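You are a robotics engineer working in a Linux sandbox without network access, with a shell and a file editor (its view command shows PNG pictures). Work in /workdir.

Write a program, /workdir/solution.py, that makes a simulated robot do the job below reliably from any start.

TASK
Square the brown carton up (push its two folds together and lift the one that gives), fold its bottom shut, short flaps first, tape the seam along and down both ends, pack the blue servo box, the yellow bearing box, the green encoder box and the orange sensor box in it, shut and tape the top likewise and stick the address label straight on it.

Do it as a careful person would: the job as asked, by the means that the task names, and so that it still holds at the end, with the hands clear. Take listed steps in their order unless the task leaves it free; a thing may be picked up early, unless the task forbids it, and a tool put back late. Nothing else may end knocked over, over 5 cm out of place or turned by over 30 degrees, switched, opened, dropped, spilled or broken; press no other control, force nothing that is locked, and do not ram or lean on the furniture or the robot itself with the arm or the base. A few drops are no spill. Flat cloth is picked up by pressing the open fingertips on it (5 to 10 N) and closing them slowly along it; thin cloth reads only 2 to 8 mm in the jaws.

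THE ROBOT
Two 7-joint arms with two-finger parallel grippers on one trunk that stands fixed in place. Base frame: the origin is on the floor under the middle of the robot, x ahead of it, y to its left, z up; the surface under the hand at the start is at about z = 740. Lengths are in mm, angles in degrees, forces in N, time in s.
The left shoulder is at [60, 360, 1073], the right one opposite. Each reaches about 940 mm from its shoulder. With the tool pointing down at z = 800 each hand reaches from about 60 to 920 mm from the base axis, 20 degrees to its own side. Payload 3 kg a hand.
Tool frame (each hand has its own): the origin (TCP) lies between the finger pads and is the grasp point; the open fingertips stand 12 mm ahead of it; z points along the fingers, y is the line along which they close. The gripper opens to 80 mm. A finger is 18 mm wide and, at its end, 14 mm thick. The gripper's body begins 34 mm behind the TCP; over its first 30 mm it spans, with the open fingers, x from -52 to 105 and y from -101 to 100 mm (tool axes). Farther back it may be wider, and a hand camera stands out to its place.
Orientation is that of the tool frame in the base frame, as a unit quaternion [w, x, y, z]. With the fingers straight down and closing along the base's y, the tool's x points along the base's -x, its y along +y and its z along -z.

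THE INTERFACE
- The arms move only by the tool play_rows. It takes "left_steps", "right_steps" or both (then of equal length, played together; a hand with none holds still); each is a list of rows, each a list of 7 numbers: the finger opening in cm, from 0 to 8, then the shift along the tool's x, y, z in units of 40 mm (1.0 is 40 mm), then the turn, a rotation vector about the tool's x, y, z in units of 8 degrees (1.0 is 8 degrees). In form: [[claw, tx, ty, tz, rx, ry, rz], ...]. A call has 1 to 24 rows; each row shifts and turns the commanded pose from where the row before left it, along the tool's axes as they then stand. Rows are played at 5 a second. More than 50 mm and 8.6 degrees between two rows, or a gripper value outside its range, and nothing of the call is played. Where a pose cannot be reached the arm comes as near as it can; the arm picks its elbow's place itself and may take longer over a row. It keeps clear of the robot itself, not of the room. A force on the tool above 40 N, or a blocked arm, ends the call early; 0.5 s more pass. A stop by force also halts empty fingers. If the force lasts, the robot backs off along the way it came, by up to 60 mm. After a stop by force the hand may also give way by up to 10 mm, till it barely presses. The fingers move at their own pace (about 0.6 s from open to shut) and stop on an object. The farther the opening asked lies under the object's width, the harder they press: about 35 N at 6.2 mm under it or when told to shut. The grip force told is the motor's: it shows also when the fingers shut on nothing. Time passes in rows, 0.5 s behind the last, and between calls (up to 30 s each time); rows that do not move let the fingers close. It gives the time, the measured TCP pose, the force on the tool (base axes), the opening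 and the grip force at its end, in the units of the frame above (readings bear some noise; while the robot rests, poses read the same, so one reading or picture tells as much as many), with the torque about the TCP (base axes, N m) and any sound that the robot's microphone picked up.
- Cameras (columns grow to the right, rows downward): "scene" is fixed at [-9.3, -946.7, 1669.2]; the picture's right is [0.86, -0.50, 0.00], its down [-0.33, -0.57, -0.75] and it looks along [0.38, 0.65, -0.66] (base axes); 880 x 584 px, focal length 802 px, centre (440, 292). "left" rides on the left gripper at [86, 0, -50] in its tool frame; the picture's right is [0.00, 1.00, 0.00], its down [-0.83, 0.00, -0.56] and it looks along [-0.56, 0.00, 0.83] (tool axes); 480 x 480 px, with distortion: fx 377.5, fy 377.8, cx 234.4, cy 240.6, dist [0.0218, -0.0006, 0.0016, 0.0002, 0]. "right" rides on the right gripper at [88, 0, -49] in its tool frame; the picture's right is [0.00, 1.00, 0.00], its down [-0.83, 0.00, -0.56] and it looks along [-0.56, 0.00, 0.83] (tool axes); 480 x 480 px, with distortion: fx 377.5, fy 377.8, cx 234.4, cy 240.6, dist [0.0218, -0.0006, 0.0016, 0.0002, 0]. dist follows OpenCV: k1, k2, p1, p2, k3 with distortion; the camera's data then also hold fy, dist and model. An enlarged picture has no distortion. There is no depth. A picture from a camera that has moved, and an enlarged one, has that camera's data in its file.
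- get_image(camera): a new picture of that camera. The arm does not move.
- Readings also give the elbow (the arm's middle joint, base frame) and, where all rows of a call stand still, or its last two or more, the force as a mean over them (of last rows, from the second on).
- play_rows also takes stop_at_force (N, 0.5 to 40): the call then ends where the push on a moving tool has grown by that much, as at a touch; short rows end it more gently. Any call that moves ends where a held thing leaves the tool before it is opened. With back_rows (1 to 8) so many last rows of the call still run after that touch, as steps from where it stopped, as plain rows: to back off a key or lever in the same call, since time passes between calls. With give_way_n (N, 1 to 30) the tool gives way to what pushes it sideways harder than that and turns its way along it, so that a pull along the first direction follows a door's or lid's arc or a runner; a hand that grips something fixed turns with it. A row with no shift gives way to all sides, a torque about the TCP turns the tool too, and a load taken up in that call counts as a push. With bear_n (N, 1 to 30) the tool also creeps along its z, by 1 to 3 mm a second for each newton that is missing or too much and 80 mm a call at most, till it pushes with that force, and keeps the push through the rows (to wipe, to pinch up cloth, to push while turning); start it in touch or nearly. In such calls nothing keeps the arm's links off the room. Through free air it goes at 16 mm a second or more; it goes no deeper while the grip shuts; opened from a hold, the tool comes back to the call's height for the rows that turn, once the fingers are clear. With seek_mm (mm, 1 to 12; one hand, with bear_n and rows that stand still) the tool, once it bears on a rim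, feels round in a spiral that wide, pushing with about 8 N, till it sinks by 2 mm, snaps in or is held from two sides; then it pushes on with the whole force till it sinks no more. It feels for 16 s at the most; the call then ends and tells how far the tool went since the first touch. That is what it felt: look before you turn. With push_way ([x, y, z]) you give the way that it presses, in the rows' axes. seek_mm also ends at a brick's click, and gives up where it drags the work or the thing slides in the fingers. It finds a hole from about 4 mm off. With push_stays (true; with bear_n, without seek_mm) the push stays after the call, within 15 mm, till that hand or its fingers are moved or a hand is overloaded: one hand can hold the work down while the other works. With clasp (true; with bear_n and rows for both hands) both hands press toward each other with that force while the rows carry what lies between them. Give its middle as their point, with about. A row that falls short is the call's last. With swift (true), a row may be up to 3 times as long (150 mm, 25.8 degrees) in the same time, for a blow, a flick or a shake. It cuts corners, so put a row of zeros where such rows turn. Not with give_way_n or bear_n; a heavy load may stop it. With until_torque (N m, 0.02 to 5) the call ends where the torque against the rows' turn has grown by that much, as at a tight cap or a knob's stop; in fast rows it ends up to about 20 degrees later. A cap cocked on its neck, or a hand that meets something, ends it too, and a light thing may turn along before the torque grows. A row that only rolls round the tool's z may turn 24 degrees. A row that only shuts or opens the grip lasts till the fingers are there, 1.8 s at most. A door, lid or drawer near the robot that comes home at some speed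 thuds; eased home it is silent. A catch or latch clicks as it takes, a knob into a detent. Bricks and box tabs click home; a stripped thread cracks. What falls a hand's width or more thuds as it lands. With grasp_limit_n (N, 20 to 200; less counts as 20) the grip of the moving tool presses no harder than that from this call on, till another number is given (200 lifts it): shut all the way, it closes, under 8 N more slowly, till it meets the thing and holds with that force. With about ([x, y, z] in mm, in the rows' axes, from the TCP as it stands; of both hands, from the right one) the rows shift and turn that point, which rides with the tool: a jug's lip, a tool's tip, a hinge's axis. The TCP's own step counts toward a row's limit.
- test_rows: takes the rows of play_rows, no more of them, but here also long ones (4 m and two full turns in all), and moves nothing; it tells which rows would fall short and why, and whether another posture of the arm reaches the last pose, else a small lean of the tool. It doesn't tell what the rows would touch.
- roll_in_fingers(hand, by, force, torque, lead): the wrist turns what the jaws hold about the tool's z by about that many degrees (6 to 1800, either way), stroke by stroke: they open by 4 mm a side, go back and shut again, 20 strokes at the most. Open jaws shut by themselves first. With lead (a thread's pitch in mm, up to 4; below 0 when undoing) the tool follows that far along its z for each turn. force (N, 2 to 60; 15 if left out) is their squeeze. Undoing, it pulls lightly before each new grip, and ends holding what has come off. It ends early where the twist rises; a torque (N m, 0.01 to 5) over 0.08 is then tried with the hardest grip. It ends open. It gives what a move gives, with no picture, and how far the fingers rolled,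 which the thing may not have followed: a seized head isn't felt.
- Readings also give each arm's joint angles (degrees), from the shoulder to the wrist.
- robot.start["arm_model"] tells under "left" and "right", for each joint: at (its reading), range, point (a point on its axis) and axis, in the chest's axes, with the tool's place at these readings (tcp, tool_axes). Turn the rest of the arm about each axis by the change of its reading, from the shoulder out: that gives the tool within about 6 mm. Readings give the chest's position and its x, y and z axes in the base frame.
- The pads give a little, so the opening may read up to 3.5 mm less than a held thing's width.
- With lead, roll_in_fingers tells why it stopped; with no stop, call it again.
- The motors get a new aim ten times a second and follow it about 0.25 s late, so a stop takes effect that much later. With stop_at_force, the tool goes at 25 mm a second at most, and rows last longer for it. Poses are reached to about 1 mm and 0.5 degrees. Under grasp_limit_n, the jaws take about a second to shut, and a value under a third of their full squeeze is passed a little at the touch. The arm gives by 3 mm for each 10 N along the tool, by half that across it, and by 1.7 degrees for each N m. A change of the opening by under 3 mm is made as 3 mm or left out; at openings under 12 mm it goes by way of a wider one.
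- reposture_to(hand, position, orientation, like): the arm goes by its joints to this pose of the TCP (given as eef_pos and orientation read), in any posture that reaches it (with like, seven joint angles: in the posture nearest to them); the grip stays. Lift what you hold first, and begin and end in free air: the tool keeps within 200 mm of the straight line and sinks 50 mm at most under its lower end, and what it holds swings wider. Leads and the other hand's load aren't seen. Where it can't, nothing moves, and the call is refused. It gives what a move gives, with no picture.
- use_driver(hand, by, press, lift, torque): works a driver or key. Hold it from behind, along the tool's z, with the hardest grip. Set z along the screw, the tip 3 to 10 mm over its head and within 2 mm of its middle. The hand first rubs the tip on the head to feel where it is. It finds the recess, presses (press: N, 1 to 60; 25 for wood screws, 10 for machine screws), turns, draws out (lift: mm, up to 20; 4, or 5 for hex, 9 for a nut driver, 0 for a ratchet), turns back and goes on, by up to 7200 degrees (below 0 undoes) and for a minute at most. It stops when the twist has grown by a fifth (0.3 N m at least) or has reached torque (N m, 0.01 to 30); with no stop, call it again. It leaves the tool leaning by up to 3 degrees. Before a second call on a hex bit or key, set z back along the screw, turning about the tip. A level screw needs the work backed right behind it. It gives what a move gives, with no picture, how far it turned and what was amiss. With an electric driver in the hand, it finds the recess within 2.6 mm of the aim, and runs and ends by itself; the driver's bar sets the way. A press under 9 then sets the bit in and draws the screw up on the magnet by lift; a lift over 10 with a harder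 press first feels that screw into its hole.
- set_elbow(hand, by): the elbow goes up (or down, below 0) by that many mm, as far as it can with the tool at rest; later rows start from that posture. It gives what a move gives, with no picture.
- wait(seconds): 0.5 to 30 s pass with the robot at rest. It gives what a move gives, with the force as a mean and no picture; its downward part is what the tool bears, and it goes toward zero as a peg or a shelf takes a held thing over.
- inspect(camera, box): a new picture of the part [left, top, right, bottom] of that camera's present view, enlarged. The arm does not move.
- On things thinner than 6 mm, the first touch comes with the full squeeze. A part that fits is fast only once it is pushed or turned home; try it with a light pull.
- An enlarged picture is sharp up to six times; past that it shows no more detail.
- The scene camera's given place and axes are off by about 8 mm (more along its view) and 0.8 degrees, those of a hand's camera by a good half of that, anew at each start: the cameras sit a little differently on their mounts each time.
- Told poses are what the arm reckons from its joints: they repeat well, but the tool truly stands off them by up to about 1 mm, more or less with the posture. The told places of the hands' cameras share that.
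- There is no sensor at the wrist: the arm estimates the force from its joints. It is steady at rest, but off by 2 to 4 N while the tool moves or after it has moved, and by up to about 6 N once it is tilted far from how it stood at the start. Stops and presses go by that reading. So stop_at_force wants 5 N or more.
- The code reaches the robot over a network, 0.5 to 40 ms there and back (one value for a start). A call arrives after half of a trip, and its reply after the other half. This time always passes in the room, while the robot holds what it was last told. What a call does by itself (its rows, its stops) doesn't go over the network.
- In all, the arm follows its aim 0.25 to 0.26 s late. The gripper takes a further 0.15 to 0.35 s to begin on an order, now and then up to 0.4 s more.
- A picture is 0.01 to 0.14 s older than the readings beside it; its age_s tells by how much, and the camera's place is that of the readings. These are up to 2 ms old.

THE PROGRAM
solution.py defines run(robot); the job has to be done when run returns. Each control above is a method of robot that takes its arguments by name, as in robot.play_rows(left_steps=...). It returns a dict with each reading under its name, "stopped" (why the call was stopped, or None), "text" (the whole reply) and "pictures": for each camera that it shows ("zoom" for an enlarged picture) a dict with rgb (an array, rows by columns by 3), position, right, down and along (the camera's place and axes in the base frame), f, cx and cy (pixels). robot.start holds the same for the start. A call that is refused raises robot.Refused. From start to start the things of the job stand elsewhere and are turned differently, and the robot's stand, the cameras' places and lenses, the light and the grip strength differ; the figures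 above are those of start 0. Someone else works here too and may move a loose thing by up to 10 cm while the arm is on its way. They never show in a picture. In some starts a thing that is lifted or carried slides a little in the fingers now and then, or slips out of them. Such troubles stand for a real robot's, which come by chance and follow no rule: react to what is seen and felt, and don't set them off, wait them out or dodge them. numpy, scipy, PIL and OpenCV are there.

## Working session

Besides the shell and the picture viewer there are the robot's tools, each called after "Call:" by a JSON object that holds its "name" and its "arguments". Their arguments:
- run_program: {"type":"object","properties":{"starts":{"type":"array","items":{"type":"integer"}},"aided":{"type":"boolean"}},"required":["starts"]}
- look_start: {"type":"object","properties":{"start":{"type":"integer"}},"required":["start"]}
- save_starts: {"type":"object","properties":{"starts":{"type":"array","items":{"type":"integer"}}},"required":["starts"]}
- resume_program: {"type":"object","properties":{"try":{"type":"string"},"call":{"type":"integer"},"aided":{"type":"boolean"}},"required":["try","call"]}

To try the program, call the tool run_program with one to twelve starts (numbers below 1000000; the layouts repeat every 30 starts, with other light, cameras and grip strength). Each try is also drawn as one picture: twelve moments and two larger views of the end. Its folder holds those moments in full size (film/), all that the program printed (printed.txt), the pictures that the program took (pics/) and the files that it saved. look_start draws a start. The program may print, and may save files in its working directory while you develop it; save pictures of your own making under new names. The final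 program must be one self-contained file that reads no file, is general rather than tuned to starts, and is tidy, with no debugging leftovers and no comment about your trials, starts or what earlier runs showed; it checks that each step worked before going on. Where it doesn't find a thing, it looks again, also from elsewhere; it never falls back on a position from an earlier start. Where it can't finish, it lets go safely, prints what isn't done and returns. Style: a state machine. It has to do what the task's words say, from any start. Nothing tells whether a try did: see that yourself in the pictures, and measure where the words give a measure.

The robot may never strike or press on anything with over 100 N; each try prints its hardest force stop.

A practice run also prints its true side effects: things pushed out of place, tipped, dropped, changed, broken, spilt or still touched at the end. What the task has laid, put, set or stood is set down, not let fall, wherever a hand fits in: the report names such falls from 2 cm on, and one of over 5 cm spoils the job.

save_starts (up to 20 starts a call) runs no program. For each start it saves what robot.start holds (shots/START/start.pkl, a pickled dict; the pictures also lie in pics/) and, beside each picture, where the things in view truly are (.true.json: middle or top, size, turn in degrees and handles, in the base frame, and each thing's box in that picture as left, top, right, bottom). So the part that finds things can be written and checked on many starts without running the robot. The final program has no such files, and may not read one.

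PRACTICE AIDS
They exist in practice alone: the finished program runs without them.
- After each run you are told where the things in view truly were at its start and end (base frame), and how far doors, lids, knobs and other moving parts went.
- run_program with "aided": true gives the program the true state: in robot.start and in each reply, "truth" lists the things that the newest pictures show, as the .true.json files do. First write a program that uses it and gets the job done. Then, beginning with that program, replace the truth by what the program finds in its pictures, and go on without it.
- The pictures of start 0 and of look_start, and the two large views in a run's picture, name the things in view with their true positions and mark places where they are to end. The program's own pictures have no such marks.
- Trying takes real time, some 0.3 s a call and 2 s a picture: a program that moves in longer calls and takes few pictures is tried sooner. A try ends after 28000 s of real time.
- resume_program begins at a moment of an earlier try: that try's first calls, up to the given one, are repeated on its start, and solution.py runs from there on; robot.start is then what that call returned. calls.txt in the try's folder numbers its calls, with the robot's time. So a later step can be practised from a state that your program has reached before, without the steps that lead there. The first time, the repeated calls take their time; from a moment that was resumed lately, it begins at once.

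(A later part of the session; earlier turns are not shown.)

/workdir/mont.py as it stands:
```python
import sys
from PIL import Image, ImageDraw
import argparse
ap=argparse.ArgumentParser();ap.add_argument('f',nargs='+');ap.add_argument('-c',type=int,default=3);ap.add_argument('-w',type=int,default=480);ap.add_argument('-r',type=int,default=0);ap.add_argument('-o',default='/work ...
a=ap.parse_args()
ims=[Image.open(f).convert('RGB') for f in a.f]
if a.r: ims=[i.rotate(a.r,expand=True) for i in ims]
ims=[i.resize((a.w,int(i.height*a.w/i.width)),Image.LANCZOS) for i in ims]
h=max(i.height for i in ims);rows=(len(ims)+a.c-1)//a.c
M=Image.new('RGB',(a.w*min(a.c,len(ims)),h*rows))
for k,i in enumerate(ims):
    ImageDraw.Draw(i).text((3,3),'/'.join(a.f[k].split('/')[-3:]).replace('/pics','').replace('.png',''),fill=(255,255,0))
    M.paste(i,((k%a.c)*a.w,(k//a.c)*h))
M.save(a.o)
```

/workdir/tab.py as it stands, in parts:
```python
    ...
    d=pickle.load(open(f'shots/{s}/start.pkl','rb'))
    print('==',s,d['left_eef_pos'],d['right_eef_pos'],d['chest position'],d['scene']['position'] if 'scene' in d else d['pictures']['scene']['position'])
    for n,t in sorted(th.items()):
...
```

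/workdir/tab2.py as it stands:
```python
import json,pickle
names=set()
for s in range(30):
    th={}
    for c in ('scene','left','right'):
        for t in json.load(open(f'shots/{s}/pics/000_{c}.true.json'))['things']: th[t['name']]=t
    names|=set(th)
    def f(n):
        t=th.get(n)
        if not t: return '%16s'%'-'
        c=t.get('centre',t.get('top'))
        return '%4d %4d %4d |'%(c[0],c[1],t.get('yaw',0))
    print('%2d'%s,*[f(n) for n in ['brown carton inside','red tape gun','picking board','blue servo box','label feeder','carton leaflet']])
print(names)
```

View /workdir/m.png

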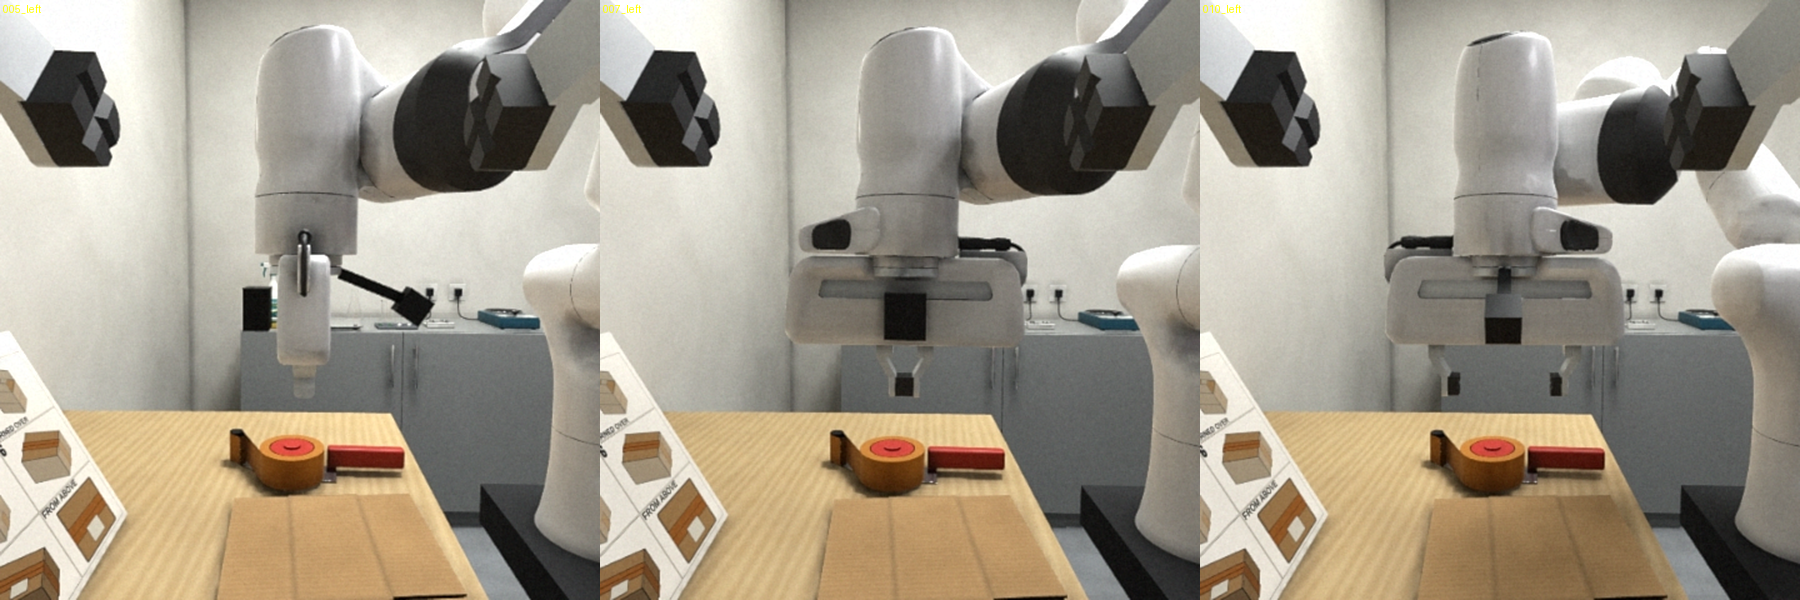

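```bash
cd /workdir
cat > dev.py <<'E'
import numpy as np, math
from scipy.spatial.transform import Rotation as Rot
np.set_printoptions(precision=1,suppress=True,linewidth=200)
def V(*a): return np.array(a,float)
X,Y,Z=np.eye(3)
def unit(v): 
    v=np.asarray(v,float); return v/np.linalg.norm(v)
def frame(z,x=None,y=None):
    z=unit(z)
    if x is not None:
        x=np.asarray(x,float); x=unit(x-z*(x@z)); y=np.cross(z,x)
    else:
        y=np.asarray(y,float); y=unit(y-z*(y@z)); x=np.cross(y,z)
    return np.column_stack([x,y,z])
def rot(axis,deg): return Rot.from_rotvec(unit(axis)*math.radians(deg)).as_matrix()
def down(yaw=0): return rot([0,0,1],yaw)@frame([0,0,-1],x=[-1,0,0])
def angle(R0,R1): return np.degrees(np.linalg.norm(Rot.from_matrix(R0.T@R1).as_rotvec()))
def sind(a): return math.sin(math.radians(a))
def cosd(a): return math.cos(math.radians(a))
HANDS=('left','right')
class Bot:
    def __init__(s,robot):
        s.r=robot; s.last=robot.start
        s.grip={h:(0 if s.last[h+'_gripper_force']>10 else s.last[h+'_opening']) for h in HANDS}
    def pose(s,h):
        q=s.last[h+'_orientation']
        return np.array(s.last[h+'_eef_pos'],float),Rot.from_quat([q[1],q[2],q[3],q[0]]).as_matrix()
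    def force(s,h): return np.array(s.last[h+'_wrist_force'])
    def play(s,paths,step=45,turn=8,quiet=False,hold=0,**kw):
        """paths: {hand:[(p,R[,grip]),...]} of equal length"""
        cur={h:s.pose(h) for h in paths}
        rows={h:[] for h in paths}
        for k in range(len(next(iter(paths.values())))):
            n=1
            for h in paths:
                p,R=paths[h][k][:2]
                if R is None: R=cur[h][1]
                n=max(n,math.ceil(np.linalg.norm(p-cur[h][0])/step-1e-6),math.ceil(angle(cur[h][1],R)/turn-1e-6))
            for h in paths:
                w=paths[h][k]; p,R=np.array(w[0],float),w[1]
                p0,R0=cur[h]
                if R is None: R=R0
                if len(w)>2 and w[2] is not None: s.grip[h]=w[2]
                rv=Rot.from_matrix(R0.T@R).as_rotvec(); Rc=R0
                for i in range(n):
                    d=Rc.T@(p-p0)/n
                    rows[h].append([float(v) for v in (min(8,max(0,s.grip[h]/10)),*(d/40),*(np.degrees(rv)/n/8))])
                    Rc=Rc@Rot.from_rotvec(rv/n).as_matrix()
                cur[h]=(p,R)
        for h in paths: rows[h]+=[[rows[h][-1][0],0,0,0,0,0,0]]*hold
        N=len(rows[h])
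        for i in range(0,N,24):
            s.last=s.r.play_rows(**{h+'_steps':rows[h][i:i+24] for h in paths},**kw)
            for k in s.last:
                if 'reach' in k or 'short' in k: print('  !!',k,s.last[k])
            if s.last['stopped']: print('  stopped:',s.last['stopped']); break
        if not quiet:
            for h in paths:
                p1,R1=s.pose(h)
                print('%.1f'%s.last['clock'],h[0],cur[h][0],'err',p1-cur[h][0],'%.1f'%angle(R1,cur[h][1]),'F',s.force(h),'op',s.last[h+'_opening'],'q',np.round(s.last[h+'_joint angles']).astype(int))
        return s.last
    def go(s,h,p,R=None,grip=None,**kw):
        return s.play({h:[(np.array(p,float),R,grip)]},**kw)
    def rel(s,h,d,R=None,grip=None,**kw):
        return s.go(h,s.pose(h)[0]+np.array(d,float),R,grip,**kw)
    def jaw(s,h,g,**kw):
        s.grip[h]=g
        s.last=s.r.play_rows(**{h+'_steps':[[g/10,0,0,0,0,0,0]]},**kw)
        print('jaw',h,g,'->',s.last[h+'_opening'],s.last[h+'_gripper_force'],s.last['stopped'])
    def wait(s,t): s.last=s.r.wait(seconds=t)
    def pic(s,cam='scene'):
        s.last=s.r.get_image(camera=cam); return s.last['pictures'][cam]
    def look(s,h,cam,at,up=(0,0,-1)):
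        al=unit(V(*at)-V(*cam))
        C=frame(al,y=-np.asarray(up,float))
        T=np.column_stack([[0,1,0],[-.826,0,-.5635],[-.5635,0,.826]])
        u,_,vt=np.linalg.svd(C@T.T);R=u@vt
        s.go(h,V(*cam)-R@V(87,0,-50),R)
        return s.pic(h)
    def truth(s): return {t['name'].replace('brown carton ',''):t for t in s.last['truth']}
    def state(s,tag=''):
        t=s.truth()
        out=[]
        for n in sorted(t):
            if 'now' in t[n]: out.append(''.join(w[0] for w in n.split())+'=%d'%t[n]['now'])
        i=t.get('inside')
        print('  STATE',tag,' '.join(out),'| inside',i and (i['top'],i['yaw']), t.get('brown carton',''))
E
cat > mk.sh <<'E'
#!/bin/bash
cat /workdir/dev.py /workdir/exp.py > /workdir/solution.py
E
chmod +x mk.sh
cat > exp.py <<'E'
def run(robot):
    b=Bot(robot)
    t=b.truth(); yaw=t['inside']['yaw']
    u=V(cosd(yaw),sind(yaw),0); w=np.cross(Z,u)
    B=V(*t['right wall']['pivot']); mid=B-30*u; mid[2]=752
    b.go('right',mid+Z*50,down(yaw+90),grip=80)
    b.go('right',mid+Z*0,down(yaw+90),stop_at_force=6)
    print(b.last['text'])
    for i in range(2):
        r=robot.play_rows(right_steps=[[8,0,0,0,0,0,0]]*3); print(r['right_eef_pos'],r['right_wrist_force'])
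    for i in range(3):
        r=robot.play_rows(right_steps=[[8,0,0,.04,0,0,0]]+[[8,0,0,0,0,0,0]]*3); print(r['right_eef_pos'],r['right_wrist_force'])
    for i in range(2):
        r=robot.play_rows(right_steps=[[8,0,0,0,0,0,0]]*3); print(r['right_eef_pos'],r['right_wrist_force'])
    b.last=r; b.state()
    p=b.pose('right')[0]
    b.go('right',V(440,-200,p[2]),down(0),step=10,turn=3,bear_n=8)
    b.state()
    b.rel('right',[0,0,100])
    b.pic(); b.state()
    print(b.truth())
E
./mk.sh
```

```text
(no output)
```

Call:
{"name": "run_program", "arguments": {"starts": [0], "aided": true}}

```text
start 0: the program ran to its end; ended at 16 s after 12 calls; force stops 0; side effects: none; picture: runs/005_start0/film.png
truly, at the start (base frame, mm): blue servo box middle [451.0, 172.0, 769.0], turned -107.0 degrees; brown carton inside top [358.0, -162.0, 823.0], turned -86.0 degrees; yellow bearing box middle [423.0, 81.0, 763.0], turned -107.0 degrees; green encoder box middle [368.0, 197.0, 766.0], turned -107.0 degrees; orange sensor box middle [341.0, 106.0, 767.0], turned -107.0 degrees; address label middle [556.0, 138.0, 815.0], turned -76.0 degrees; label feeder middle [600.0, 149.0, 777.0], turned -76.0 degrees; picking board middle [391.0, 143.0, 744.0], turned -107.0 degrees; brown carton back top flap middle [506.0, -312.0, 751.0], turned to 0.0 degrees (shut 90.0, open 0.0); brown carton right top flap middle [504.0, -342.0, 745.0], turned to -0.0 degrees (shut 90.0, open 0.0); brown carton back wall middle [415.0, -318.0, 751.0], turned to 178.0 degrees (shut 90.0, open 0.0); brown carton right wall middle [417.0, -349.0, 745.0], turned to 2.0 degrees (shut 90.0, open 0.0); carton leaflet middle [782.0, -169.0, 873.0], turned -86.0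 degrees; red tape gun middle [435.0, -515.0, 769.0], turned -2.0 degrees; brown carton front top flap middle [494.0, -152.0, 742.0], turned to 0.0 degrees (shut 90.0, open 0.0); brown carton left top flap middle [488.0, -122.0, 748.0], turned to 0.0 degrees (shut 90.0, open 0.0)
truly, at the end (base frame, mm): brown carton middle [434.0, -123.0, 742.0], turned -88.0 degrees; blue servo box middle [451.0, 172.0, 769.0], turned -107.0 degrees; yellow bearing box middle [423.0, 81.0, 763.0], turned -107.0 degrees; green encoder box middle [368.0, 197.0, 766.0], turned -107.0 degrees; orange sensor box middle [341.0, 106.0, 767.0], turned -107.0 degrees; address label middle [556.0, 138.0, 815.0], turned -76.0 degrees; brown carton back wall middle [440.0, -283.0, 751.0], turned to 178.0 degrees (shut 90.0, open 0.0); brown carton left wall middle [433.0, -93.0, 748.0], turned to 2.0 degrees (shut 90.0, open 0.0); brown carton right wall middle [441.0, -313.0, 745.0], turned to 2.0 degrees (shut 90.0, open 0.0); brown carton back top flap middle [531.0, -279.0, 751.0], turned to 0.0 degrees (shut 90.0, open 0.0); brown carton back bottom flap middle [349.0, -286.0, 751.0], turned to 0.0 degrees (shut 90.0, open 0.0); brown carton front top flap middle [525.0, -119.0, 742.0], turned to 0.1 degrees (shut 90.0, open 0.0); brown carton front bottom flap middle [343.0, -126.0, 742.0], turned to 0.0 degrees (shut 90.0, open 0.0); brown carton left top flap middle [520.0, -89.0, 748.0], turned to 0.0 degrees (shut 90.0, open 0.0); brown carton left bottom flap middle [345.0, -96.0, 748.0], turned to 0.0 degrees (shut 90.0, open 0.0); brown carton right top flap middle [529.0, -309.0, 745.0], turned to 0.0 degrees (shut 90.0, open 0.0)
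truly, parts that move: brown carton back top flap turns from 90 (shut) to 0 (open) degrees: 0 at the start, 0 to 0 on the way, 0 at the end; brown carton right top flap turns from 90 (shut) to 0 (open) degrees: -0 at the start, -0 to -0 on the way, 0 at the end; brown carton back wall turns from 90 (shut) to 0 (open) degrees: 178 at the start, 178 to 178 on the way, 178 at the end; brown carton right wall turns from 90 (shut) to 0 (open) degrees: 2 at the start, 2 to 2 on the way, 2 at the end; brown carton front top flap turns from 90 (shut) to 0 (open) degrees: 0 at the start, 0 to 0.1 on the way, 0.1 at the end; brown carton left top flap turns from 90 (shut) to 0 (open) degrees: 0 at the start, 0 to 0 on the way, 0 at the end; brown carton left wall turns from 90 (shut) to 0 (open) degrees: 2 at the start, 2 to 2 on the way, 2 at the end; brown carton back bottom flap turns from 90 (shut) to 0 (open) degrees: 0 at the start, 0 to 0 on the way, 0 at the end
': 'turns', 'axis': [-1.0, -0.04, 0.0], 'pivot': [444.0, -392.0, 749.0], 'now': 178.0, 'shut_open': [90.0, 0.0]}, 'left wall': {'name': 'brown carton left wall', 'centre': [433.0, -93.0, 748.0], 'moves': 'turns', 'axis': [-1.0, -0.04, 0.0], 'pivot': [436.0, -173.0, 749.0], 'now': 2.0, 'shut_open': [90.0, 0.0]}, 'right wall': {'name': 'brown carton right wall', 'centre': [441.0, -313.0, 745.0], 'moves': 'turns', 'axis': [-1.0, -0.04, 0.0], 'pivot': [438.0, -233.0, 743.0], 'now': 2.0, 'shut_open': [90.0, 0.0]}, 'back top flap': {'name': 'brown carton back top flap', 'centre': [531.0, -279.0, 751.0], 'handles': [[564.0, -278.0, 751.0]], 'moves': 'turns', 'axis': [-0.04, 1.0, 0.0], 'pivot': [491.0, -281.0, 751.0], 'now': 0.0, 'shut_open': [90.0, 0.0]}, 'back bottom flap': {'name': 'brown carton back bottom flap', 'centre':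 [349.0, -286.0, 751.0], 'handles': [[318.0, -323.0, 751.0]], 'moves': 'turns', 'axis': [0.04, -1.0, 0.0], 'pivot': [389.0, -285.0, 751.0], 'now': 0.0, 'shut_open': [90.0, 0.0]}, 'front top flap': {'name': 'brown carton front top flap', 'centre': [525.0, -119.0, 742.0], 'handles': [[557.0, -118.0, 742.0]], 'moves': 'turns', 'axis': [0.04, -1.0, 0.0], 'pivot': [484.0, -121.0, 742.0], 'now': 0.1, 'shut_open': [90.0, 0.0]}, 'front bottom flap': {'name': 'brown carton front bottom flap', 'centre': [343.0, -126.0, 742.0], 'handles': [[309.0, -92.0, 742.0]], 'moves': 'turns', 'axis': [-0.04, 1.0, 0.0], 'pivot': [383.0, -125.0, 742.0], 'now': 0.0, 'shut_open': [90.0, 0.0]}, 'left top flap': {'name': 'brown carton left top flap', 'centre': [520.0, -89.0, 748.0], 'handles': [[552.0, -88.0, 748.0]], 'moves': 'turns', 'axis': [-0.04, 1.0, -0.03], 'pivot': [479.0, -91.0, 748.0], 'now': 0.0, 'shut_open': [90.0, 0.0]}, 'left bottom flap': {'name': 'brown carton left bottom flap', 'centre': [345.0, -96.0, 748.0], 'handles': [[314.0, -123.0, 749.0]], 'moves': 'turns', 'axis': [0.04, -1.0, 0.03], 'pivot': [386.0, -95.0, 748.0], 'now': 0.0, 'shut_open': [90.0, 0.0]}, 'right top flap': {'name': 'brown carton right top flap', 'centre': [529.0, -309.0, 745.0], 'handles': [[561.0, -308.0, 745.0]], 'moves': 'turns', 'axis': [0.04, -1.0, 0.03], 'pivot': [488.0, -311.0, 745.0], 'now': 0.0, 'shut_open': [90.0, 0.0]}, 'right bottom flap': {'name': 'brown carton right bottom flap', 'centre': [354.0, -316.0, 745.0], 'handles': [[321.0, -292.0, 744.0]], 'moves': 'turns', 'axis': [-0.04, 1.0, -0.03], 'pivot': [394.0, -314.0, 745.0], 'now': -0.0, 'shut_open': [90.0, 0.0]}}
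```

```bash
cd /workdir/runs/005_start0; cut -c1-220 printed.txt | grep -v '^left_\|^chest'
```

```text
2.1 r [ 408.9 -239.1  802. ] err [-0.6 -0.2 -0.3] 0.2 F [-0.1  0.6 -2.1] op 80.0 q [  9   9   8 161  -7  10  20]
  stopped: stopped in row 2 (right hand): the force on the tool changed by as much as was asked; the commanded pose now lies on the row's line, as far along as the tool got
4.5 r [ 408.9 -239.1  752. ] err [ 0.2 -0.1 13.5] 0.2 F [0.4 0.5 0.9] op 80.0 q [ 14  18   3 158 -12   4  24]
clock: 4.5
right_eef_pos: [409.1, -239.2, 765.5]
right_orientation: [0.001, -0.036, 0.999, 0.0]
right_wrist_force: [0.4, 0.5, 0.9]
right_wrist_torque: [-0.21, 0.09, -0.07]
right_opening: 80.0
right_gripper_force: 0.1
right_joint angles: [13.6, 17.5, 2.7, 158.5, -11.7, 4.0, 23.7]
right_elbow: [227.9, -316.0, 1350.0]
right joints allow a turn about the tool's z of: [150.0, -280.0]
stopped in row 2 (right hand): the force on the tool changed by as much as was asked; the commanded pose now lies on the row's line, as far along as the tool got
[409.0, -239.1, 765.5] [0.9, 0.4, -0.1]
[409.0, -239.1, 765.5] [0.8, 0.4, 0.0]
[409.0, -239.1, 765.2] [-0.4, 0.6, 4.3]
[409.1, -239.1, 765.1] [-0.9, 0.0, 7.5]
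[409.1, -239.1, 765.0] [-2.4, -1.0, 13.3]
[409.1, -239.0, 765.0] [-2.3, -1.2, 13.4]
[409.1, -239.0, 765.0] [-2.2, -1.0, 13.5]
  STATE  bbf=0 btf=0 bw=178 fbf=0 ftf=0 lbf=0 ltf=0 lw=2 rtf=0 rw=2 | inside ([359.0, -162.0, 823.0], -86.0) 
14.6 r [ 440. -200.  765.] err [ 0.5 -0.2 -0.1] 0.3 F [-1.4 -1.2  8.2] op 80.0 q [ 18  21   4 151  -9   9  30]
  STATE  bbf=0 btf=0 bw=178 fbf=0 ftf=0 lbf=0 ltf=0 lw=2 rtf=0 rw=2 | inside ([389.0, -125.0, 824.0], -88.0) 
15.7 r [ 440.5 -200.2  864.9] err [-0.4 -0.8 -3.2] 0.6 F [ 0.6  1.8 -1. ] op 80.0 q [ 12   2  10 154   0  24  22]
  STATE  bbf=0 btf=0 bw=178 fbf=0 ftf=0 lbf=0 ltf=0 lw=2 rbf=0 rtf=0 rw=2 | inside None 
{'blue servo box': {'name': 'blue servo box', 'centre': [451.0, 172.0, 769.0], 'size': [70.0, 45.0, 40.0], 'yaw': -107.0, 'tilt': 0, 'foot_top_z': [749.0, 789.0]}, 'yellow bearing box': {'name': 'yellow bearing box', 'ce
```

```bash
cd /workdir; python3 - <<'E'
s=open('dev.py').read()
s=s.replace("class Bot:\n","import builtins\ndef print(*a):\n    with open('log.txt','a') as f: builtins.print(*a,file=f)\nclass Bot:\n")
s=s.replace("for h in HANDS}\n    def pose","for h in HANDS}\n        s.cmd={h:s.pose(h) for h in HANDS}\n    def sync(s,h):\n        p,R=s.pose(h); s.cmd[h]=(p,R)\n    def pose")
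s=s.replace("cur={h:s.pose(h) for h in paths}","cur={h:s.cmd[h] for h in paths}; bad=False")
s=s.replace("print('  !!',k,s.last[k])","print('  !!',k,s.last[k]); bad=True")
s=s.replace("print('  stopped:',s.last['stopped']); break","print('  stopped:',s.last['stopped'][:150]); bad=True; break")
s=s.replace("        if not quiet:\n","        for h in paths:\n            s.cmd[h]=cur[h]\n            if bad or 'bear_n' in kw or 'give_way_n' in kw: s.sync(h)\n        if not quiet:\n")
s=s.replace("s.go(h,s.pose(h)[0]+","s.go(h,s.cmd[h][0]+")
s=s.replace("    def truth(s): return {t['name'].replace('brown carton ',''):t for t in s.last['truth']}","    def truth(s): return {t['name'].replace('brown carton ',''):t for t in s.last['truth']}")
s=s.replace(", t.get('brown carton',''))",", [t['brown carton'].get(k) for k in ('centre','yaw','tilt')] if 'brown carton' in t else '')")
open('dev.py','w').write(s)
E
cat > exp.py <<'E'
def run(robot):
    b=Bot(robot)
    t=b.truth(); yaw=t['inside']['yaw']
    u=V(cosd(yaw),sind(yaw),0); w=np.cross(Z,u)
    B=V(*t['right wall']['pivot']); mid=B-30*u; mid[2]=752
    b.go('right',mid+Z*30,down(yaw+90),grip=80)
    b.go('right',mid+Z*0,down(yaw+90),stop_at_force=6)
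    b.rel('right',[0,0,-4])
    b.go('right',V(430,-205,b.cmd['right'][0][2]),down(0),step=10,turn=3)
    b.rel('right',[0,0,100])
    b.pic(); b.state()
    t=b.truth(); B=V(*t['right wall']['pivot']); C=V(*t['back wall']['pivot']); u=C-B; u[2]=0; u=unit(u); w=np.cross(Z,u)
    A=B-220*u
    print(A,B,C,u)
    RL=frame(-Z,x=-u); RR=rot(w,10)@frame(-Z,x=-u)
    print(RR)
    pl=A-u*12; pl[2]=755
    pr=C+u*16; pr[2]=757
    b.play({'left':[(pl+Z*80-u*8,RL,60)],'right':[(pr+Z*80+u*5,RR,60)]})
    b.play({'left':[(pl-u*8,RL),(pl,RL)],'right':[(pr+u*5,RR),(pr,RR)]},step=20)
    b.go('right',pr-u*20,stop_at_force=8); b.state()
    p0=b.cmd['right'][0]-u*2
    b.go('right',p0,hold=2); print(b.force('left')); b.state()
    b.pic()
    def arc(th): return p0+160*((cosd(th)-cosd(2))*u+(sind(th)-sind(2))*Z)
    for th in (6,10,20,30,40,50):
        b.go('right',arc(th),step=8,hold=2); print(b.force('left')); b.state(th)
    b.pic()
    b.rel('right',u*30); b.state('released')
    b.rel('right',u*30+Z*50); b.wait(1); b.state('released')
    b.wait(5); b.state('released')
    b.pic()
E
./mk.sh; cat > last.sh <<'E'
#!/bin/bash
d=$(ls -d /workdir/runs/* | tail -1); echo $d; cut -c1-${1:-200} $d/log.txt; tail -n 12 $d/printed.txt | cut -c1-300; ls $d/pics | grep png | tr '\n' ' '
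E
chmod +x last.sh
```

```text
(no output)
```

Call:
{"name": "run_program", "arguments": {"starts": [0], "aided": true}}

```text
start 0: the program ran to its end; ended at 33 s after 23 calls; force stops 0; side effects: none; picture: runs/006_start0/film.png
truly, at the start (base frame, mm): blue servo box middle [451.0, 172.0, 769.0], turned -107.0 degrees; brown carton inside top [358.0, -162.0, 823.0], turned -86.0 degrees; yellow bearing box middle [423.0, 81.0, 763.0], turned -107.0 degrees; green encoder box middle [368.0, 197.0, 766.0], turned -107.0 degrees; orange sensor box middle [341.0, 106.0, 767.0], turned -107.0 degrees; address label middle [556.0, 138.0, 815.0], turned -76.0 degrees; label feeder middle [600.0, 149.0, 777.0], turned -76.0 degrees; picking board middle [391.0, 143.0, 744.0], turned -107.0 degrees; brown carton back top flap middle [506.0, -312.0, 751.0], turned to 0.0 degrees (shut 90.0, open 0.0); brown carton right top flap middle [504.0, -342.0, 745.0], turned to -0.0 degrees (shut 90.0, open 0.0); brown carton back wall middle [415.0, -318.0, 751.0], turned to 178.0 degrees (shut 90.0, open 0.0); brown carton right wall middle [417.0, -349.0, 745.0], turned to 2.0 degrees (shut 90.0, open 0.0); carton leaflet middle [782.0, -169.0, 873.0], turned -86.0 degrees; red tape gun middle [435.0, -515.0, 769.0], turned -2.0 degrees; brown carton front top flap middle [494.0, -152.0, 742.0], turned to 0.0 degrees (shut 90.0, open 0.0); brown carton left top flap middle [488.0, -122.0, 748.0], turned to 0.0 degrees (shut 90.0, open 0.0)
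truly, at the end (base frame, mm): blue servo box middle [451.0, 172.0, 769.0], turned -107.0 degrees; brown carton inside top [386.0, -127.0, 823.0], turned -89.0 degrees; yellow bearing box middle [423.0, 81.0, 763.0], turned -107.0 degrees; green encoder box middle [368.0, 197.0, 766.0], turned -107.0 degrees; orange sensor box middle [341.0, 106.0, 767.0], turned -107.0 degrees; address label middle [556.0, 138.0, 815.0], turned -76.0 degrees; brown carton left wall middle [430.0, -95.0, 759.0], turned to 9.8 degrees (shut 90.0, open 0.0); brown carton left bottom flap middle [343.0, -96.0, 759.0], turned to 0.0 degrees (shut 90.0, open 0.0); brown carton left top flap middle [518.0, -94.0, 759.0], turned to 0.0 degrees (shut 90.0, open 0.0); picking board middle [391.0, 143.0, 744.0], turned -107.0 degrees; brown carton front bottom flap middle [339.0, -127.0, 742.0], turned to 0.1 degrees (shut 90.0, open 0.0); brown carton right wall middle [432.0, -316.0, 755.0], turned to 9.8 degrees (shut 90.0, open 0.0); brown carton back wall middle [432.0, -284.0, 773.0], turned to 170.2 degrees (shut 90.0, open 0.0); red tape gun middle [435.0, -518.0, 769.0], turned -3.0 degrees; brown carton right bottom flap middle [345.0, -316.0, 755.0], turned to -0.0 degrees (shut 90.0, open 0.0); brown carton right top flap middle [520.0, -314.0, 755.0], turned to -0.0 degrees (shut 90.0, open 0.0)
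truly, parts that move: brown carton back top flap turns from 90 (shut) to 0 (open) degrees: 0 at the start, 0 to 0 on the way, 0 at the end; brown carton right top flap turns from 90 (shut) to 0 (open) degrees: -0 at the start, -0 to -0 on the way, -0 at the end; brown carton back wall turns from 90 (shut) to 0 (open) degrees: 178 at the start, 130.8 to 178 on the way, 170.2 at the end; brown carton right wall turns from 90 (shut) to 0 (open) degrees: 2 at the start, 2 to 49.2 on the way, 9.8 at the end; brown carton front top flap turns from 90 (shut) to 0 (open) degrees: 0 at the start, 0 to 0.1 on the way, 0.1 at the end; brown carton left top flap turns from 90 (shut) to 0 (open) degrees: 0 at the start, 0 to 0 on the way, 0 at the end; brown carton left wall turns from 90 (shut) to 0 (open) degrees: 2 at the start, 2 to 49.2 on the way, 9.8 at the end; brown carton back bottom flap turns from 90 (shut) to 0 (open) degrees: 0 at the start, 0 to 0 on the way, 0 at the end
```

```bash
cd /workdir; ./last.sh
```

```text
/workdir/runs/006_start0
2.2 r [ 408.9 -239.1  782. ] err [-0.7  0.1  0.2] 0.2 F [-0.2  0.  -1.5] op 80.0 q [ 12  14   5 160 -10   7  22]
  stopped: stopped in row 1 (right hand): the force on the tool changed by as much as was asked; the commanded pose now lies on the row's line, as far along as t
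3.8 r [ 408.9 -239.1  752. ] err [-0.5 -0.2 13.5] 0.1 F [-0.1  1.2 -0.5] op 80.0 q [ 14  18   3 159 -12   4  24]
4.5 r [ 408.4 -239.3  761.5] err [0.1 0.  3.6] 0.3 F [-2.2 -0.7  9.2] op 80.0 q [ 15  18   2 159 -12   4  24]
6.0 r [ 430.  -205.   761.5] err [ 0.5 -0.1  3.4] 0.4 F [-2.7 -0.4 10.4] op 79.9 q [ 18  20   2 153  -9   8  30]
7.2 r [ 430.  -205.   861.5] err [-0.5 -0.4 -1. ] 0.2 F [ 0.9 -0.3 -1.2] op 80.0 q [ 14   0   9 156   0  23  23]
  STATE  bbf=0 btf=0 bw=178 fbf=0 ftf=0 lbf=0 ltf=0 lw=2 rbf=0 rtf=0 rw=2 | inside None 
[428.6 -16.  743. ] [ 430. -236.  743.] [ 431. -396.  749.] [ 0. -1.  0.]
[[-0.   1.  -0. ]
 [ 1.   0.   0.2]
 [ 0.2 -0.  -1. ]]
10.4 l [428.5   4.  835. ] err [-0.3  0.2 -0.8] 0.3 F [2.3 0.  1.8] op 60.0 q [ 25  19  17 135 -12  28 -37]
10.4 r [ 431.1 -417.   837. ] err [-0.5  0.1 -0.5] 0.2 F [-0.2  0.7  1.2] op 60.0 q [ -2   3  -6 158  27  23  56]
11.9 l [428.6  -4.  755. ] err [ 0.   0.6 -0.1] 0.2 F [1.9 0.2 1.2] op 60.0 q [ 30  32  12 130 -19  19 -32]
11.9 r [ 431.1 -412.   757. ] err [-0.4 -1.  -0.7] 0.5 F [-1.1  0.   2.6] op 60.0 q [ -6  20   3 153  47  12  39]
  stopped: stopped in row 1 (right hand): the force on the tool changed by as much as was asked; the commanded pose now lies on the row's line, as far along as t
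13.3 r [ 431. -392.  757.] err [-0.7 -9.4 -0.4] 0.4 F [ 0.1  0.8 -0.1] op 60.0 q [ -6  20   4 153  48  11  40]
  STATE  bw=178 fbf=0 ftf=0 lbf=0 ltf=0 lw=2 rbf=0 rtf=0 rw=2 | inside None 
14.5 r [ 430.3 -399.4  756.6] err [ 0.6 -0.7  0.3] 0.4 F [-0.1 -2.9 -0.1] op 60.0 q [ -6  20   4 153  48  12  40]
[1.6 3.8 2. ]
  STATE  bw=178 fbf=0 ftf=0 lbf=0 ltf=0 lw=2 rbf=0 rtf=0 rw=2 | inside None 
15.9 r [ 430.3 -398.6  767.7] err [-0.1 -0.9 -0.5] 0.4 F [ 0.5 -1.7 -1.3] op 60.0 q [ -4  17   2 154  46  13  42]
[1.3 3.8 2.2]
  STATE 6 bbf=0 bw=178 fbf=0 ftf=0 lbf=0 ltf=0 lw=2 rbf=0 | inside ([385.0, -118.0, 826.0], -90.0) 
17.2 r [ 430.3 -397.1  778.8] err [ 0.5 -1.7 -0.2] 0.3 F [ 0.3 -2.6 -0.1] op 60.0 q [ -3  15   0 155  43  14  45]
[1.3 4.7 2. ]
  STATE 10 bbf=0 bw=178 fbf=0 ftf=0 lbf=0 ltf=0 lw=2 rbf=0 | inside ([385.0, -115.0, 829.0], -90.0) 
18.9 r [ 430.2 -389.8  805.7] err [ 0.7 -3.7  0.1] 0.3 F [-0.2 -9.4 -0.7] op 60.0 q [  0   9  -3 157  36  18  52]
[1.5 9.8 2.8]
  STATE 20 bbf=0 bw=176 fbf=0 ftf=0 lbf=0 ltf=0 lw=3 rbf=0 | inside ([385.0, -107.0, 835.0], -90.0) 
20.7 r [ 430.2 -378.1  831. ] err [ 0.1 -1.5 -0.6] 0.3 F [-0.2 -6.2  1. ] op 60.0 q [  2   3  -4 159  30  21  59]
[2.  7.5 1.7]
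  STATE 30 bbf=0 btf=0 bw=151 fbf=0 ftf=0 lbf=0 ltf=0 lw=28 rbf=0 | inside ([385.0, -119.0, 823.0], -90.0) 
22.4 r [ 430.1 -362.1  853.9] err [ 0.8 -2.3  0.7] 0.4 F [ 0.2 -3.6  1.1] op 60.0 q [  3  -2  -4 160  25  24  66]
[1.5 7.1 1.1]
  STATE 40 bbf=0 btf=0 bw=141 fbf=0 ftf=0 lbf=0 ltf=0 lw=39 rbf=0 | inside ([385.0, -119.0, 823.0], -90.0) 
24.1 r [ 429.9 -342.3  873.6] err [ 1.3 -2.   1.5] 0.4 F [ 1.1 -5.7  2.5] op 60.0 q [  3  -6  -2 161  22  27  71]
[1.4 8.  0.7]
  STATE 50 bbf=0 btf=0 bw=130 fbf=0 ftf=0 lbf=0 ltf=0 lw=49 rbf=0 | inside ([385.0, -119.0, 823.0], -90.0) 
24.9 r [ 430.1 -372.3  873.6] err [ 0.7 -0.5 -1. ] 0.6 F [ 0.1  0.7 -1.6] op 60.0 q [  1  -5  -4 160  21  28  67]
  STATE released bbf=0 btf=0 bw=170 fbf=0 ftf=0 lbf=0 ltf=0 rbf=0 rtf=0 rw=9 | inside None 
25.8 r [ 430.3 -402.3  923.6] err [ 0.8 -1.2 -0.2] 0.5 F [ 0.3 -0.3 -1.7] op 60.0 q [ -3 -14  -6 159  14  38  69]
  STATE released bbf=0 bw=170 fbf=0 ftf=0 lbf=0 ltf=0 rbf=0 rtf=0 rw=9 | inside None 
  STATE released bbf=0 bw=170 fbf=0 ftf=0 lbf=0 ltf=0 rbf=0 rtf=0 rw=9 | inside None 
000_left.png 000_right.png 000_scene.png 007_scene.png 013_scene.png 021_scene.png 027_scene.png 
```

```bash
cd /workdir
cat > cam.py <<'E'
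import numpy as np, json, cv2
from PIL import Image
class Cam:
    def __init__(s,f):
        f=f.replace('.png','')
        d=json.load(open(f+'.json')); s.d=d
        s.rgb=np.array(Image.open(f+'.png').convert('RGB'))
        s.p=np.array(d['position']); s.R=np.column_stack([d['right'],d['down'],d['along']])
        s.K=np.array([[d['f'],0,d['cx']],[0,d.get('fy',d['f']),d['cy']],[0,0,1.]]); s.dist=np.array(d.get('dist',[0,0,0,0,0.]),float)
    def proj(s,P):
        P=np.asarray(P,float); q=(P.reshape(-1,3)-s.p)@s.R
        x,y=q[:,0]/q[:,2],q[:,1]/q[:,2]; k1,k2,p1,p2,k3=s.dist; r=x*x+y*y; g=1+r*(k1+r*(k2+r*k3))
        u=x*g+2*p1*x*y+p2*(r+2*x*x); v=y*g+p1*(r+2*y*y)+2*p2*x*y
        return np.stack([u*s.K[0,0]+s.K[0,2],v*s.K[1,1]+s.K[1,2]],-1).reshape(P.shape[:-1]+(2,))
    def ray(s,uv):
        n=cv2.undistortPoints(np.array(uv,float).reshape(-1,1,2),s.K,s.dist).reshape(-1,2)
        return np.c_[n,np.ones(len(n))]@s.R.T
    def onz(s,uv,z):
        r=s.ray(uv); return s.p+r*((z-s.p[2])/r[:,2:3])
    def ortho(s,o,ex,ey,xr,yr,res=0.5,grid=10):
        xs=np.arange(xr[0],xr[1],res); ys=np.arange(yr[1],yr[0],-res)
        P=np.array(o,float)+xs[None,:,None]*np.array(ex,float)+ys[:,None,None]*np.array(ey,float)
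        uv=s.proj(P).astype(np.float32)
        im=cv2.remap(s.rgb,uv[...,0],uv[...,1],cv2.INTER_CUBIC)
        if grid:
            ov=im.copy()
            for g in range(int(np.ceil(xr[0]/grid))*grid,int(xr[1]),grid):
                c=int(round((g-xr[0])/res)); cv2.line(ov,(c,0),(c,im.shape[0]),(0,255,255) if g%50==0 else (255,255,255),1)
            for g in range(int(np.ceil(yr[0]/grid))*grid,int(yr[1]),grid):
                c=int(round((yr[1]-g)/res)); cv2.line(ov,(0,c),(im.shape[1],c),(0,255,255) if g%50==0 else (255,255,255),1)
            im=cv2.addWeighted(ov,.3,im,.7,0)
            for g in range(int(np.ceil(xr[0]/50))*50,int(xr[1]),50): cv2.putText(im,str(g),(int((g-xr[0])/res),12),0,.45,(255,255,0),1)
            for g in range(int(np.ceil(yr[0]/50))*50,int(yr[1]),50): cv2.putText(im,str(g),(0,int((yr[1]-g)/res)),0,.45,(255,255,0),1)
        return im
E
cat > exp.py <<'E'
def run(robot):
    b=Bot(robot)
    b.look('right',(420,-520,1060),(420,-520,769),up=(-1,0,0))
    b.look('right',(555,-530,960),(555,-530,769),up=(-1,0,0))
    robot.inspect(camera='right',box=[120,120,360,360])
    b.go('right',[450,-400,1000],down(0))
    b.look('right',(520,-330,900),(540,-530,769),up=(0,0,-1))
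    robot.inspect(camera='right',box=[150,150,330,330])
    b.look('right',(420,-230,890),(420,-530,769),up=(0,0,-1))
E
./mk.sh
```

```text
(no output)
```

Call:
{"name": "run_program", "arguments": {"starts": [0]}}

```text
start 0: the program ran to its end; ended at 14 s after 11 calls; force stops 0; side effects: none; picture: runs/007_start0/film.png
truly, at the start (base frame, mm): blue servo box middle [451.0, 172.0, 769.0], turned -107.0 degrees; brown carton inside top [358.0, -162.0, 823.0], turned -86.0 degrees; yellow bearing box middle [423.0, 81.0, 763.0], turned -107.0 degrees; green encoder box middle [368.0, 197.0, 766.0], turned -107.0 degrees; orange sensor box middle [341.0, 106.0, 767.0], turned -107.0 degrees; address label middle [556.0, 138.0, 815.0], turned -76.0 degrees; label feeder middle [600.0, 149.0, 777.0], turned -76.0 degrees; picking board middle [391.0, 143.0, 744.0], turned -107.0 degrees; brown carton back top flap middle [506.0, -312.0, 751.0], turned to 0.0 degrees (shut 90.0, open 0.0); brown carton right top flap middle [504.0, -342.0, 745.0], turned to -0.0 degrees (shut 90.0, open 0.0); brown carton back wall middle [415.0, -318.0, 751.0], turned to 178.0 degrees (shut 90.0, open 0.0); brown carton right wall middle [417.0, -349.0, 745.0], turned to 2.0 degrees (shut 90.0, open 0.0); carton leaflet middle [782.0, -169.0, 873.0], turned -86.0 degrees; red tape gun middle [435.0, -515.0, 769.0], turned -2.0 degrees; brown carton front top flap middle [494.0, -152.0, 742.0], turned to 0.0 degrees (shut 90.0, open 0.0); brown carton left top flap middle [488.0, -122.0, 748.0], turned to 0.0 degrees (shut 90.0, open 0.0)
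truly, at the end (base frame, mm): blue servo box middle [451.0, 172.0, 769.0], turned -107.0 degrees; brown carton inside top [358.0, -162.0, 823.0], turned -86.0 degrees; yellow bearing box middle [423.0, 81.0, 763.0], turned -107.0 degrees; green encoder box middle [368.0, 197.0, 766.0], turned -107.0 degrees; orange sensor box middle [341.0, 106.0, 767.0], turned -107.0 degrees; address label middle [556.0, 138.0, 815.0], turned -76.0 degrees; brown carton back wall middle [415.0, -318.0, 751.0], turned to 178.0 degrees (shut 90.0, open 0.0); brown carton right wall middle [417.0, -349.0, 745.0], turned to 2.0 degrees (shut 90.0, open 0.0); brown carton back top flap middle [506.0, -312.0, 751.0], turned to 0.0 degrees (shut 90.0, open 0.0); brown carton right top flap middle [504.0, -342.0, 745.0], turned to -0.0 degrees (shut 90.0, open 0.0); brown carton back bottom flap middle [324.0, -325.0, 751.0], turned to 0.0 degrees (shut 90.0, open 0.0); brown carton right bottom flap middle [330.0, -355.0, 745.0], turned to -0.0 degrees (shut 90.0, open 0.0); red tape gun middle [435.0, -515.0, 769.0], turned -2.0 degrees; brown carton front top flap middle [494.0, -152.0, 742.0], turned to 0.0 degrees (shut 90.0, open 0.0); brown carton front bottom flap middle [312.0, -166.0, 742.0], turned to 0.0 degrees (shut 90.0, open 0.0); brown carton left wall middle [401.0, -129.0, 748.0], turned to 2.0 degrees (shut 90.0, open 0.0)
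truly, parts that move: brown carton back top flap turns from 90 (shut) to 0 (open) degrees: 0 at the start, 0 to 0 on the way, 0 at the end; brown carton right top flap turns from 90 (shut) to 0 (open) degrees: -0 at the start, -0 to -0 on the way, -0 at the end; brown carton back wall turns from 90 (shut) to 0 (open) degrees: 178 at the start, 178 to 178 on the way, 178 at the end; brown carton right wall turns from 90 (shut) to 0 (open) degrees: 2 at the start, 2 to 2 on the way, 2 at the end; brown carton front top flap turns from 90 (shut) to 0 (open) degrees: 0 at the start, 0 to 0 on the way, 0 at the end; brown carton left top flap turns from 90 (shut) to 0 (open) degrees: 0 at the start, 0 to 0 on the way, 0 at the end; brown carton right bottom flap turns from 90 (shut) to 0 (open) degrees: -0 at the start, -0 to -0 on the way, -0 at the end; brown carton back bottom flap turns from 90 (shut) to 0 (open) degrees: 0 at the start, 0 to 0 on the way, 0 at the end
```

```bash
cd /workdir; ./last.sh
```

```text
/workdir/runs/007_start0
2.5 r [ 463.7 -520.   969.7] err [ 0.6  0.6 -0.2] 0.2 F [ 0.  -0.1 -0.5] op 80.0 q [-10   8  -8 123  -9  82 -14]
4.7 r [ 598.7 -530.   869.7] err [-0.3 -0.6  0.7] 0.2 F [-1.3  1.4 -0.1] op 80.0 q [-10  37  -6  93  -5  83 -14]
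6.5 r [ 450. -400. 1000.] err [-1.2 -0.7  0.1] 0.2 F [-0.8  1.4 -1.2] op 80.0 q [ -4 -22  -2 153  -1  49  -6]
10.0 r [ 529.9 -429.   887.3] err [-0.3  0.5 -0.3] 0.3 F [ 1.1  1.2 -0.8] op 80.0 q [-20   7  15 142 -44  35 116]
14.1 r [ 420.  -330.1  896.7] err [ 0.2 -0.3  0.9] 0.3 F [ 1.4  0.9 -0.9] op 80.0 q [119  46 -91 158  23  41  92]
000_left.png 000_right.png 000_scene.png 002_right.png 004_right.png 005_zoom.png 009_right.png 010_zoom.png 013_right.png 
```

```bash
cd /workdir; python3 - <<'E'
from cam import *
d='runs/007_start0/pics/'
yaw=np.radians(-2);ex=np.array([np.cos(yaw),np.sin(yaw),0]);ey=np.array([-ex[1],ex[0],0])
a=Cam(d+'002_right').ortho([341,-529,793],ex,ey,(-80,270),(-70,100),res=.35)
b=Cam(d+'005_zoom').ortho([341,-529,793],ex,ey,(160,265),(-60,40),res=.2)
c=Cam(d+'013_right').ortho([341,-529,740],ex,[0,0,1],(-80,270),(-20,80),res=.35)
z=cv2.resize(Cam(d+'010_zoom').rgb[::-1,::-1],(500,500))
M=np.zeros((a.shape[0]+c.shape[0]+500,1030,3),np.uint8)
M[:a.shape[0],:a.shape[1]]=a;h=a.shape[0];M[h:h+c.shape[0],:c.shape[1]]=c;h+=c.shape[0]
M[h:h+500,:b.shape[1]]=b[:500];M[h:h+500,530:]=z
Image.fromarray(M).save('m.png')
E
```

```text
(no output)
```

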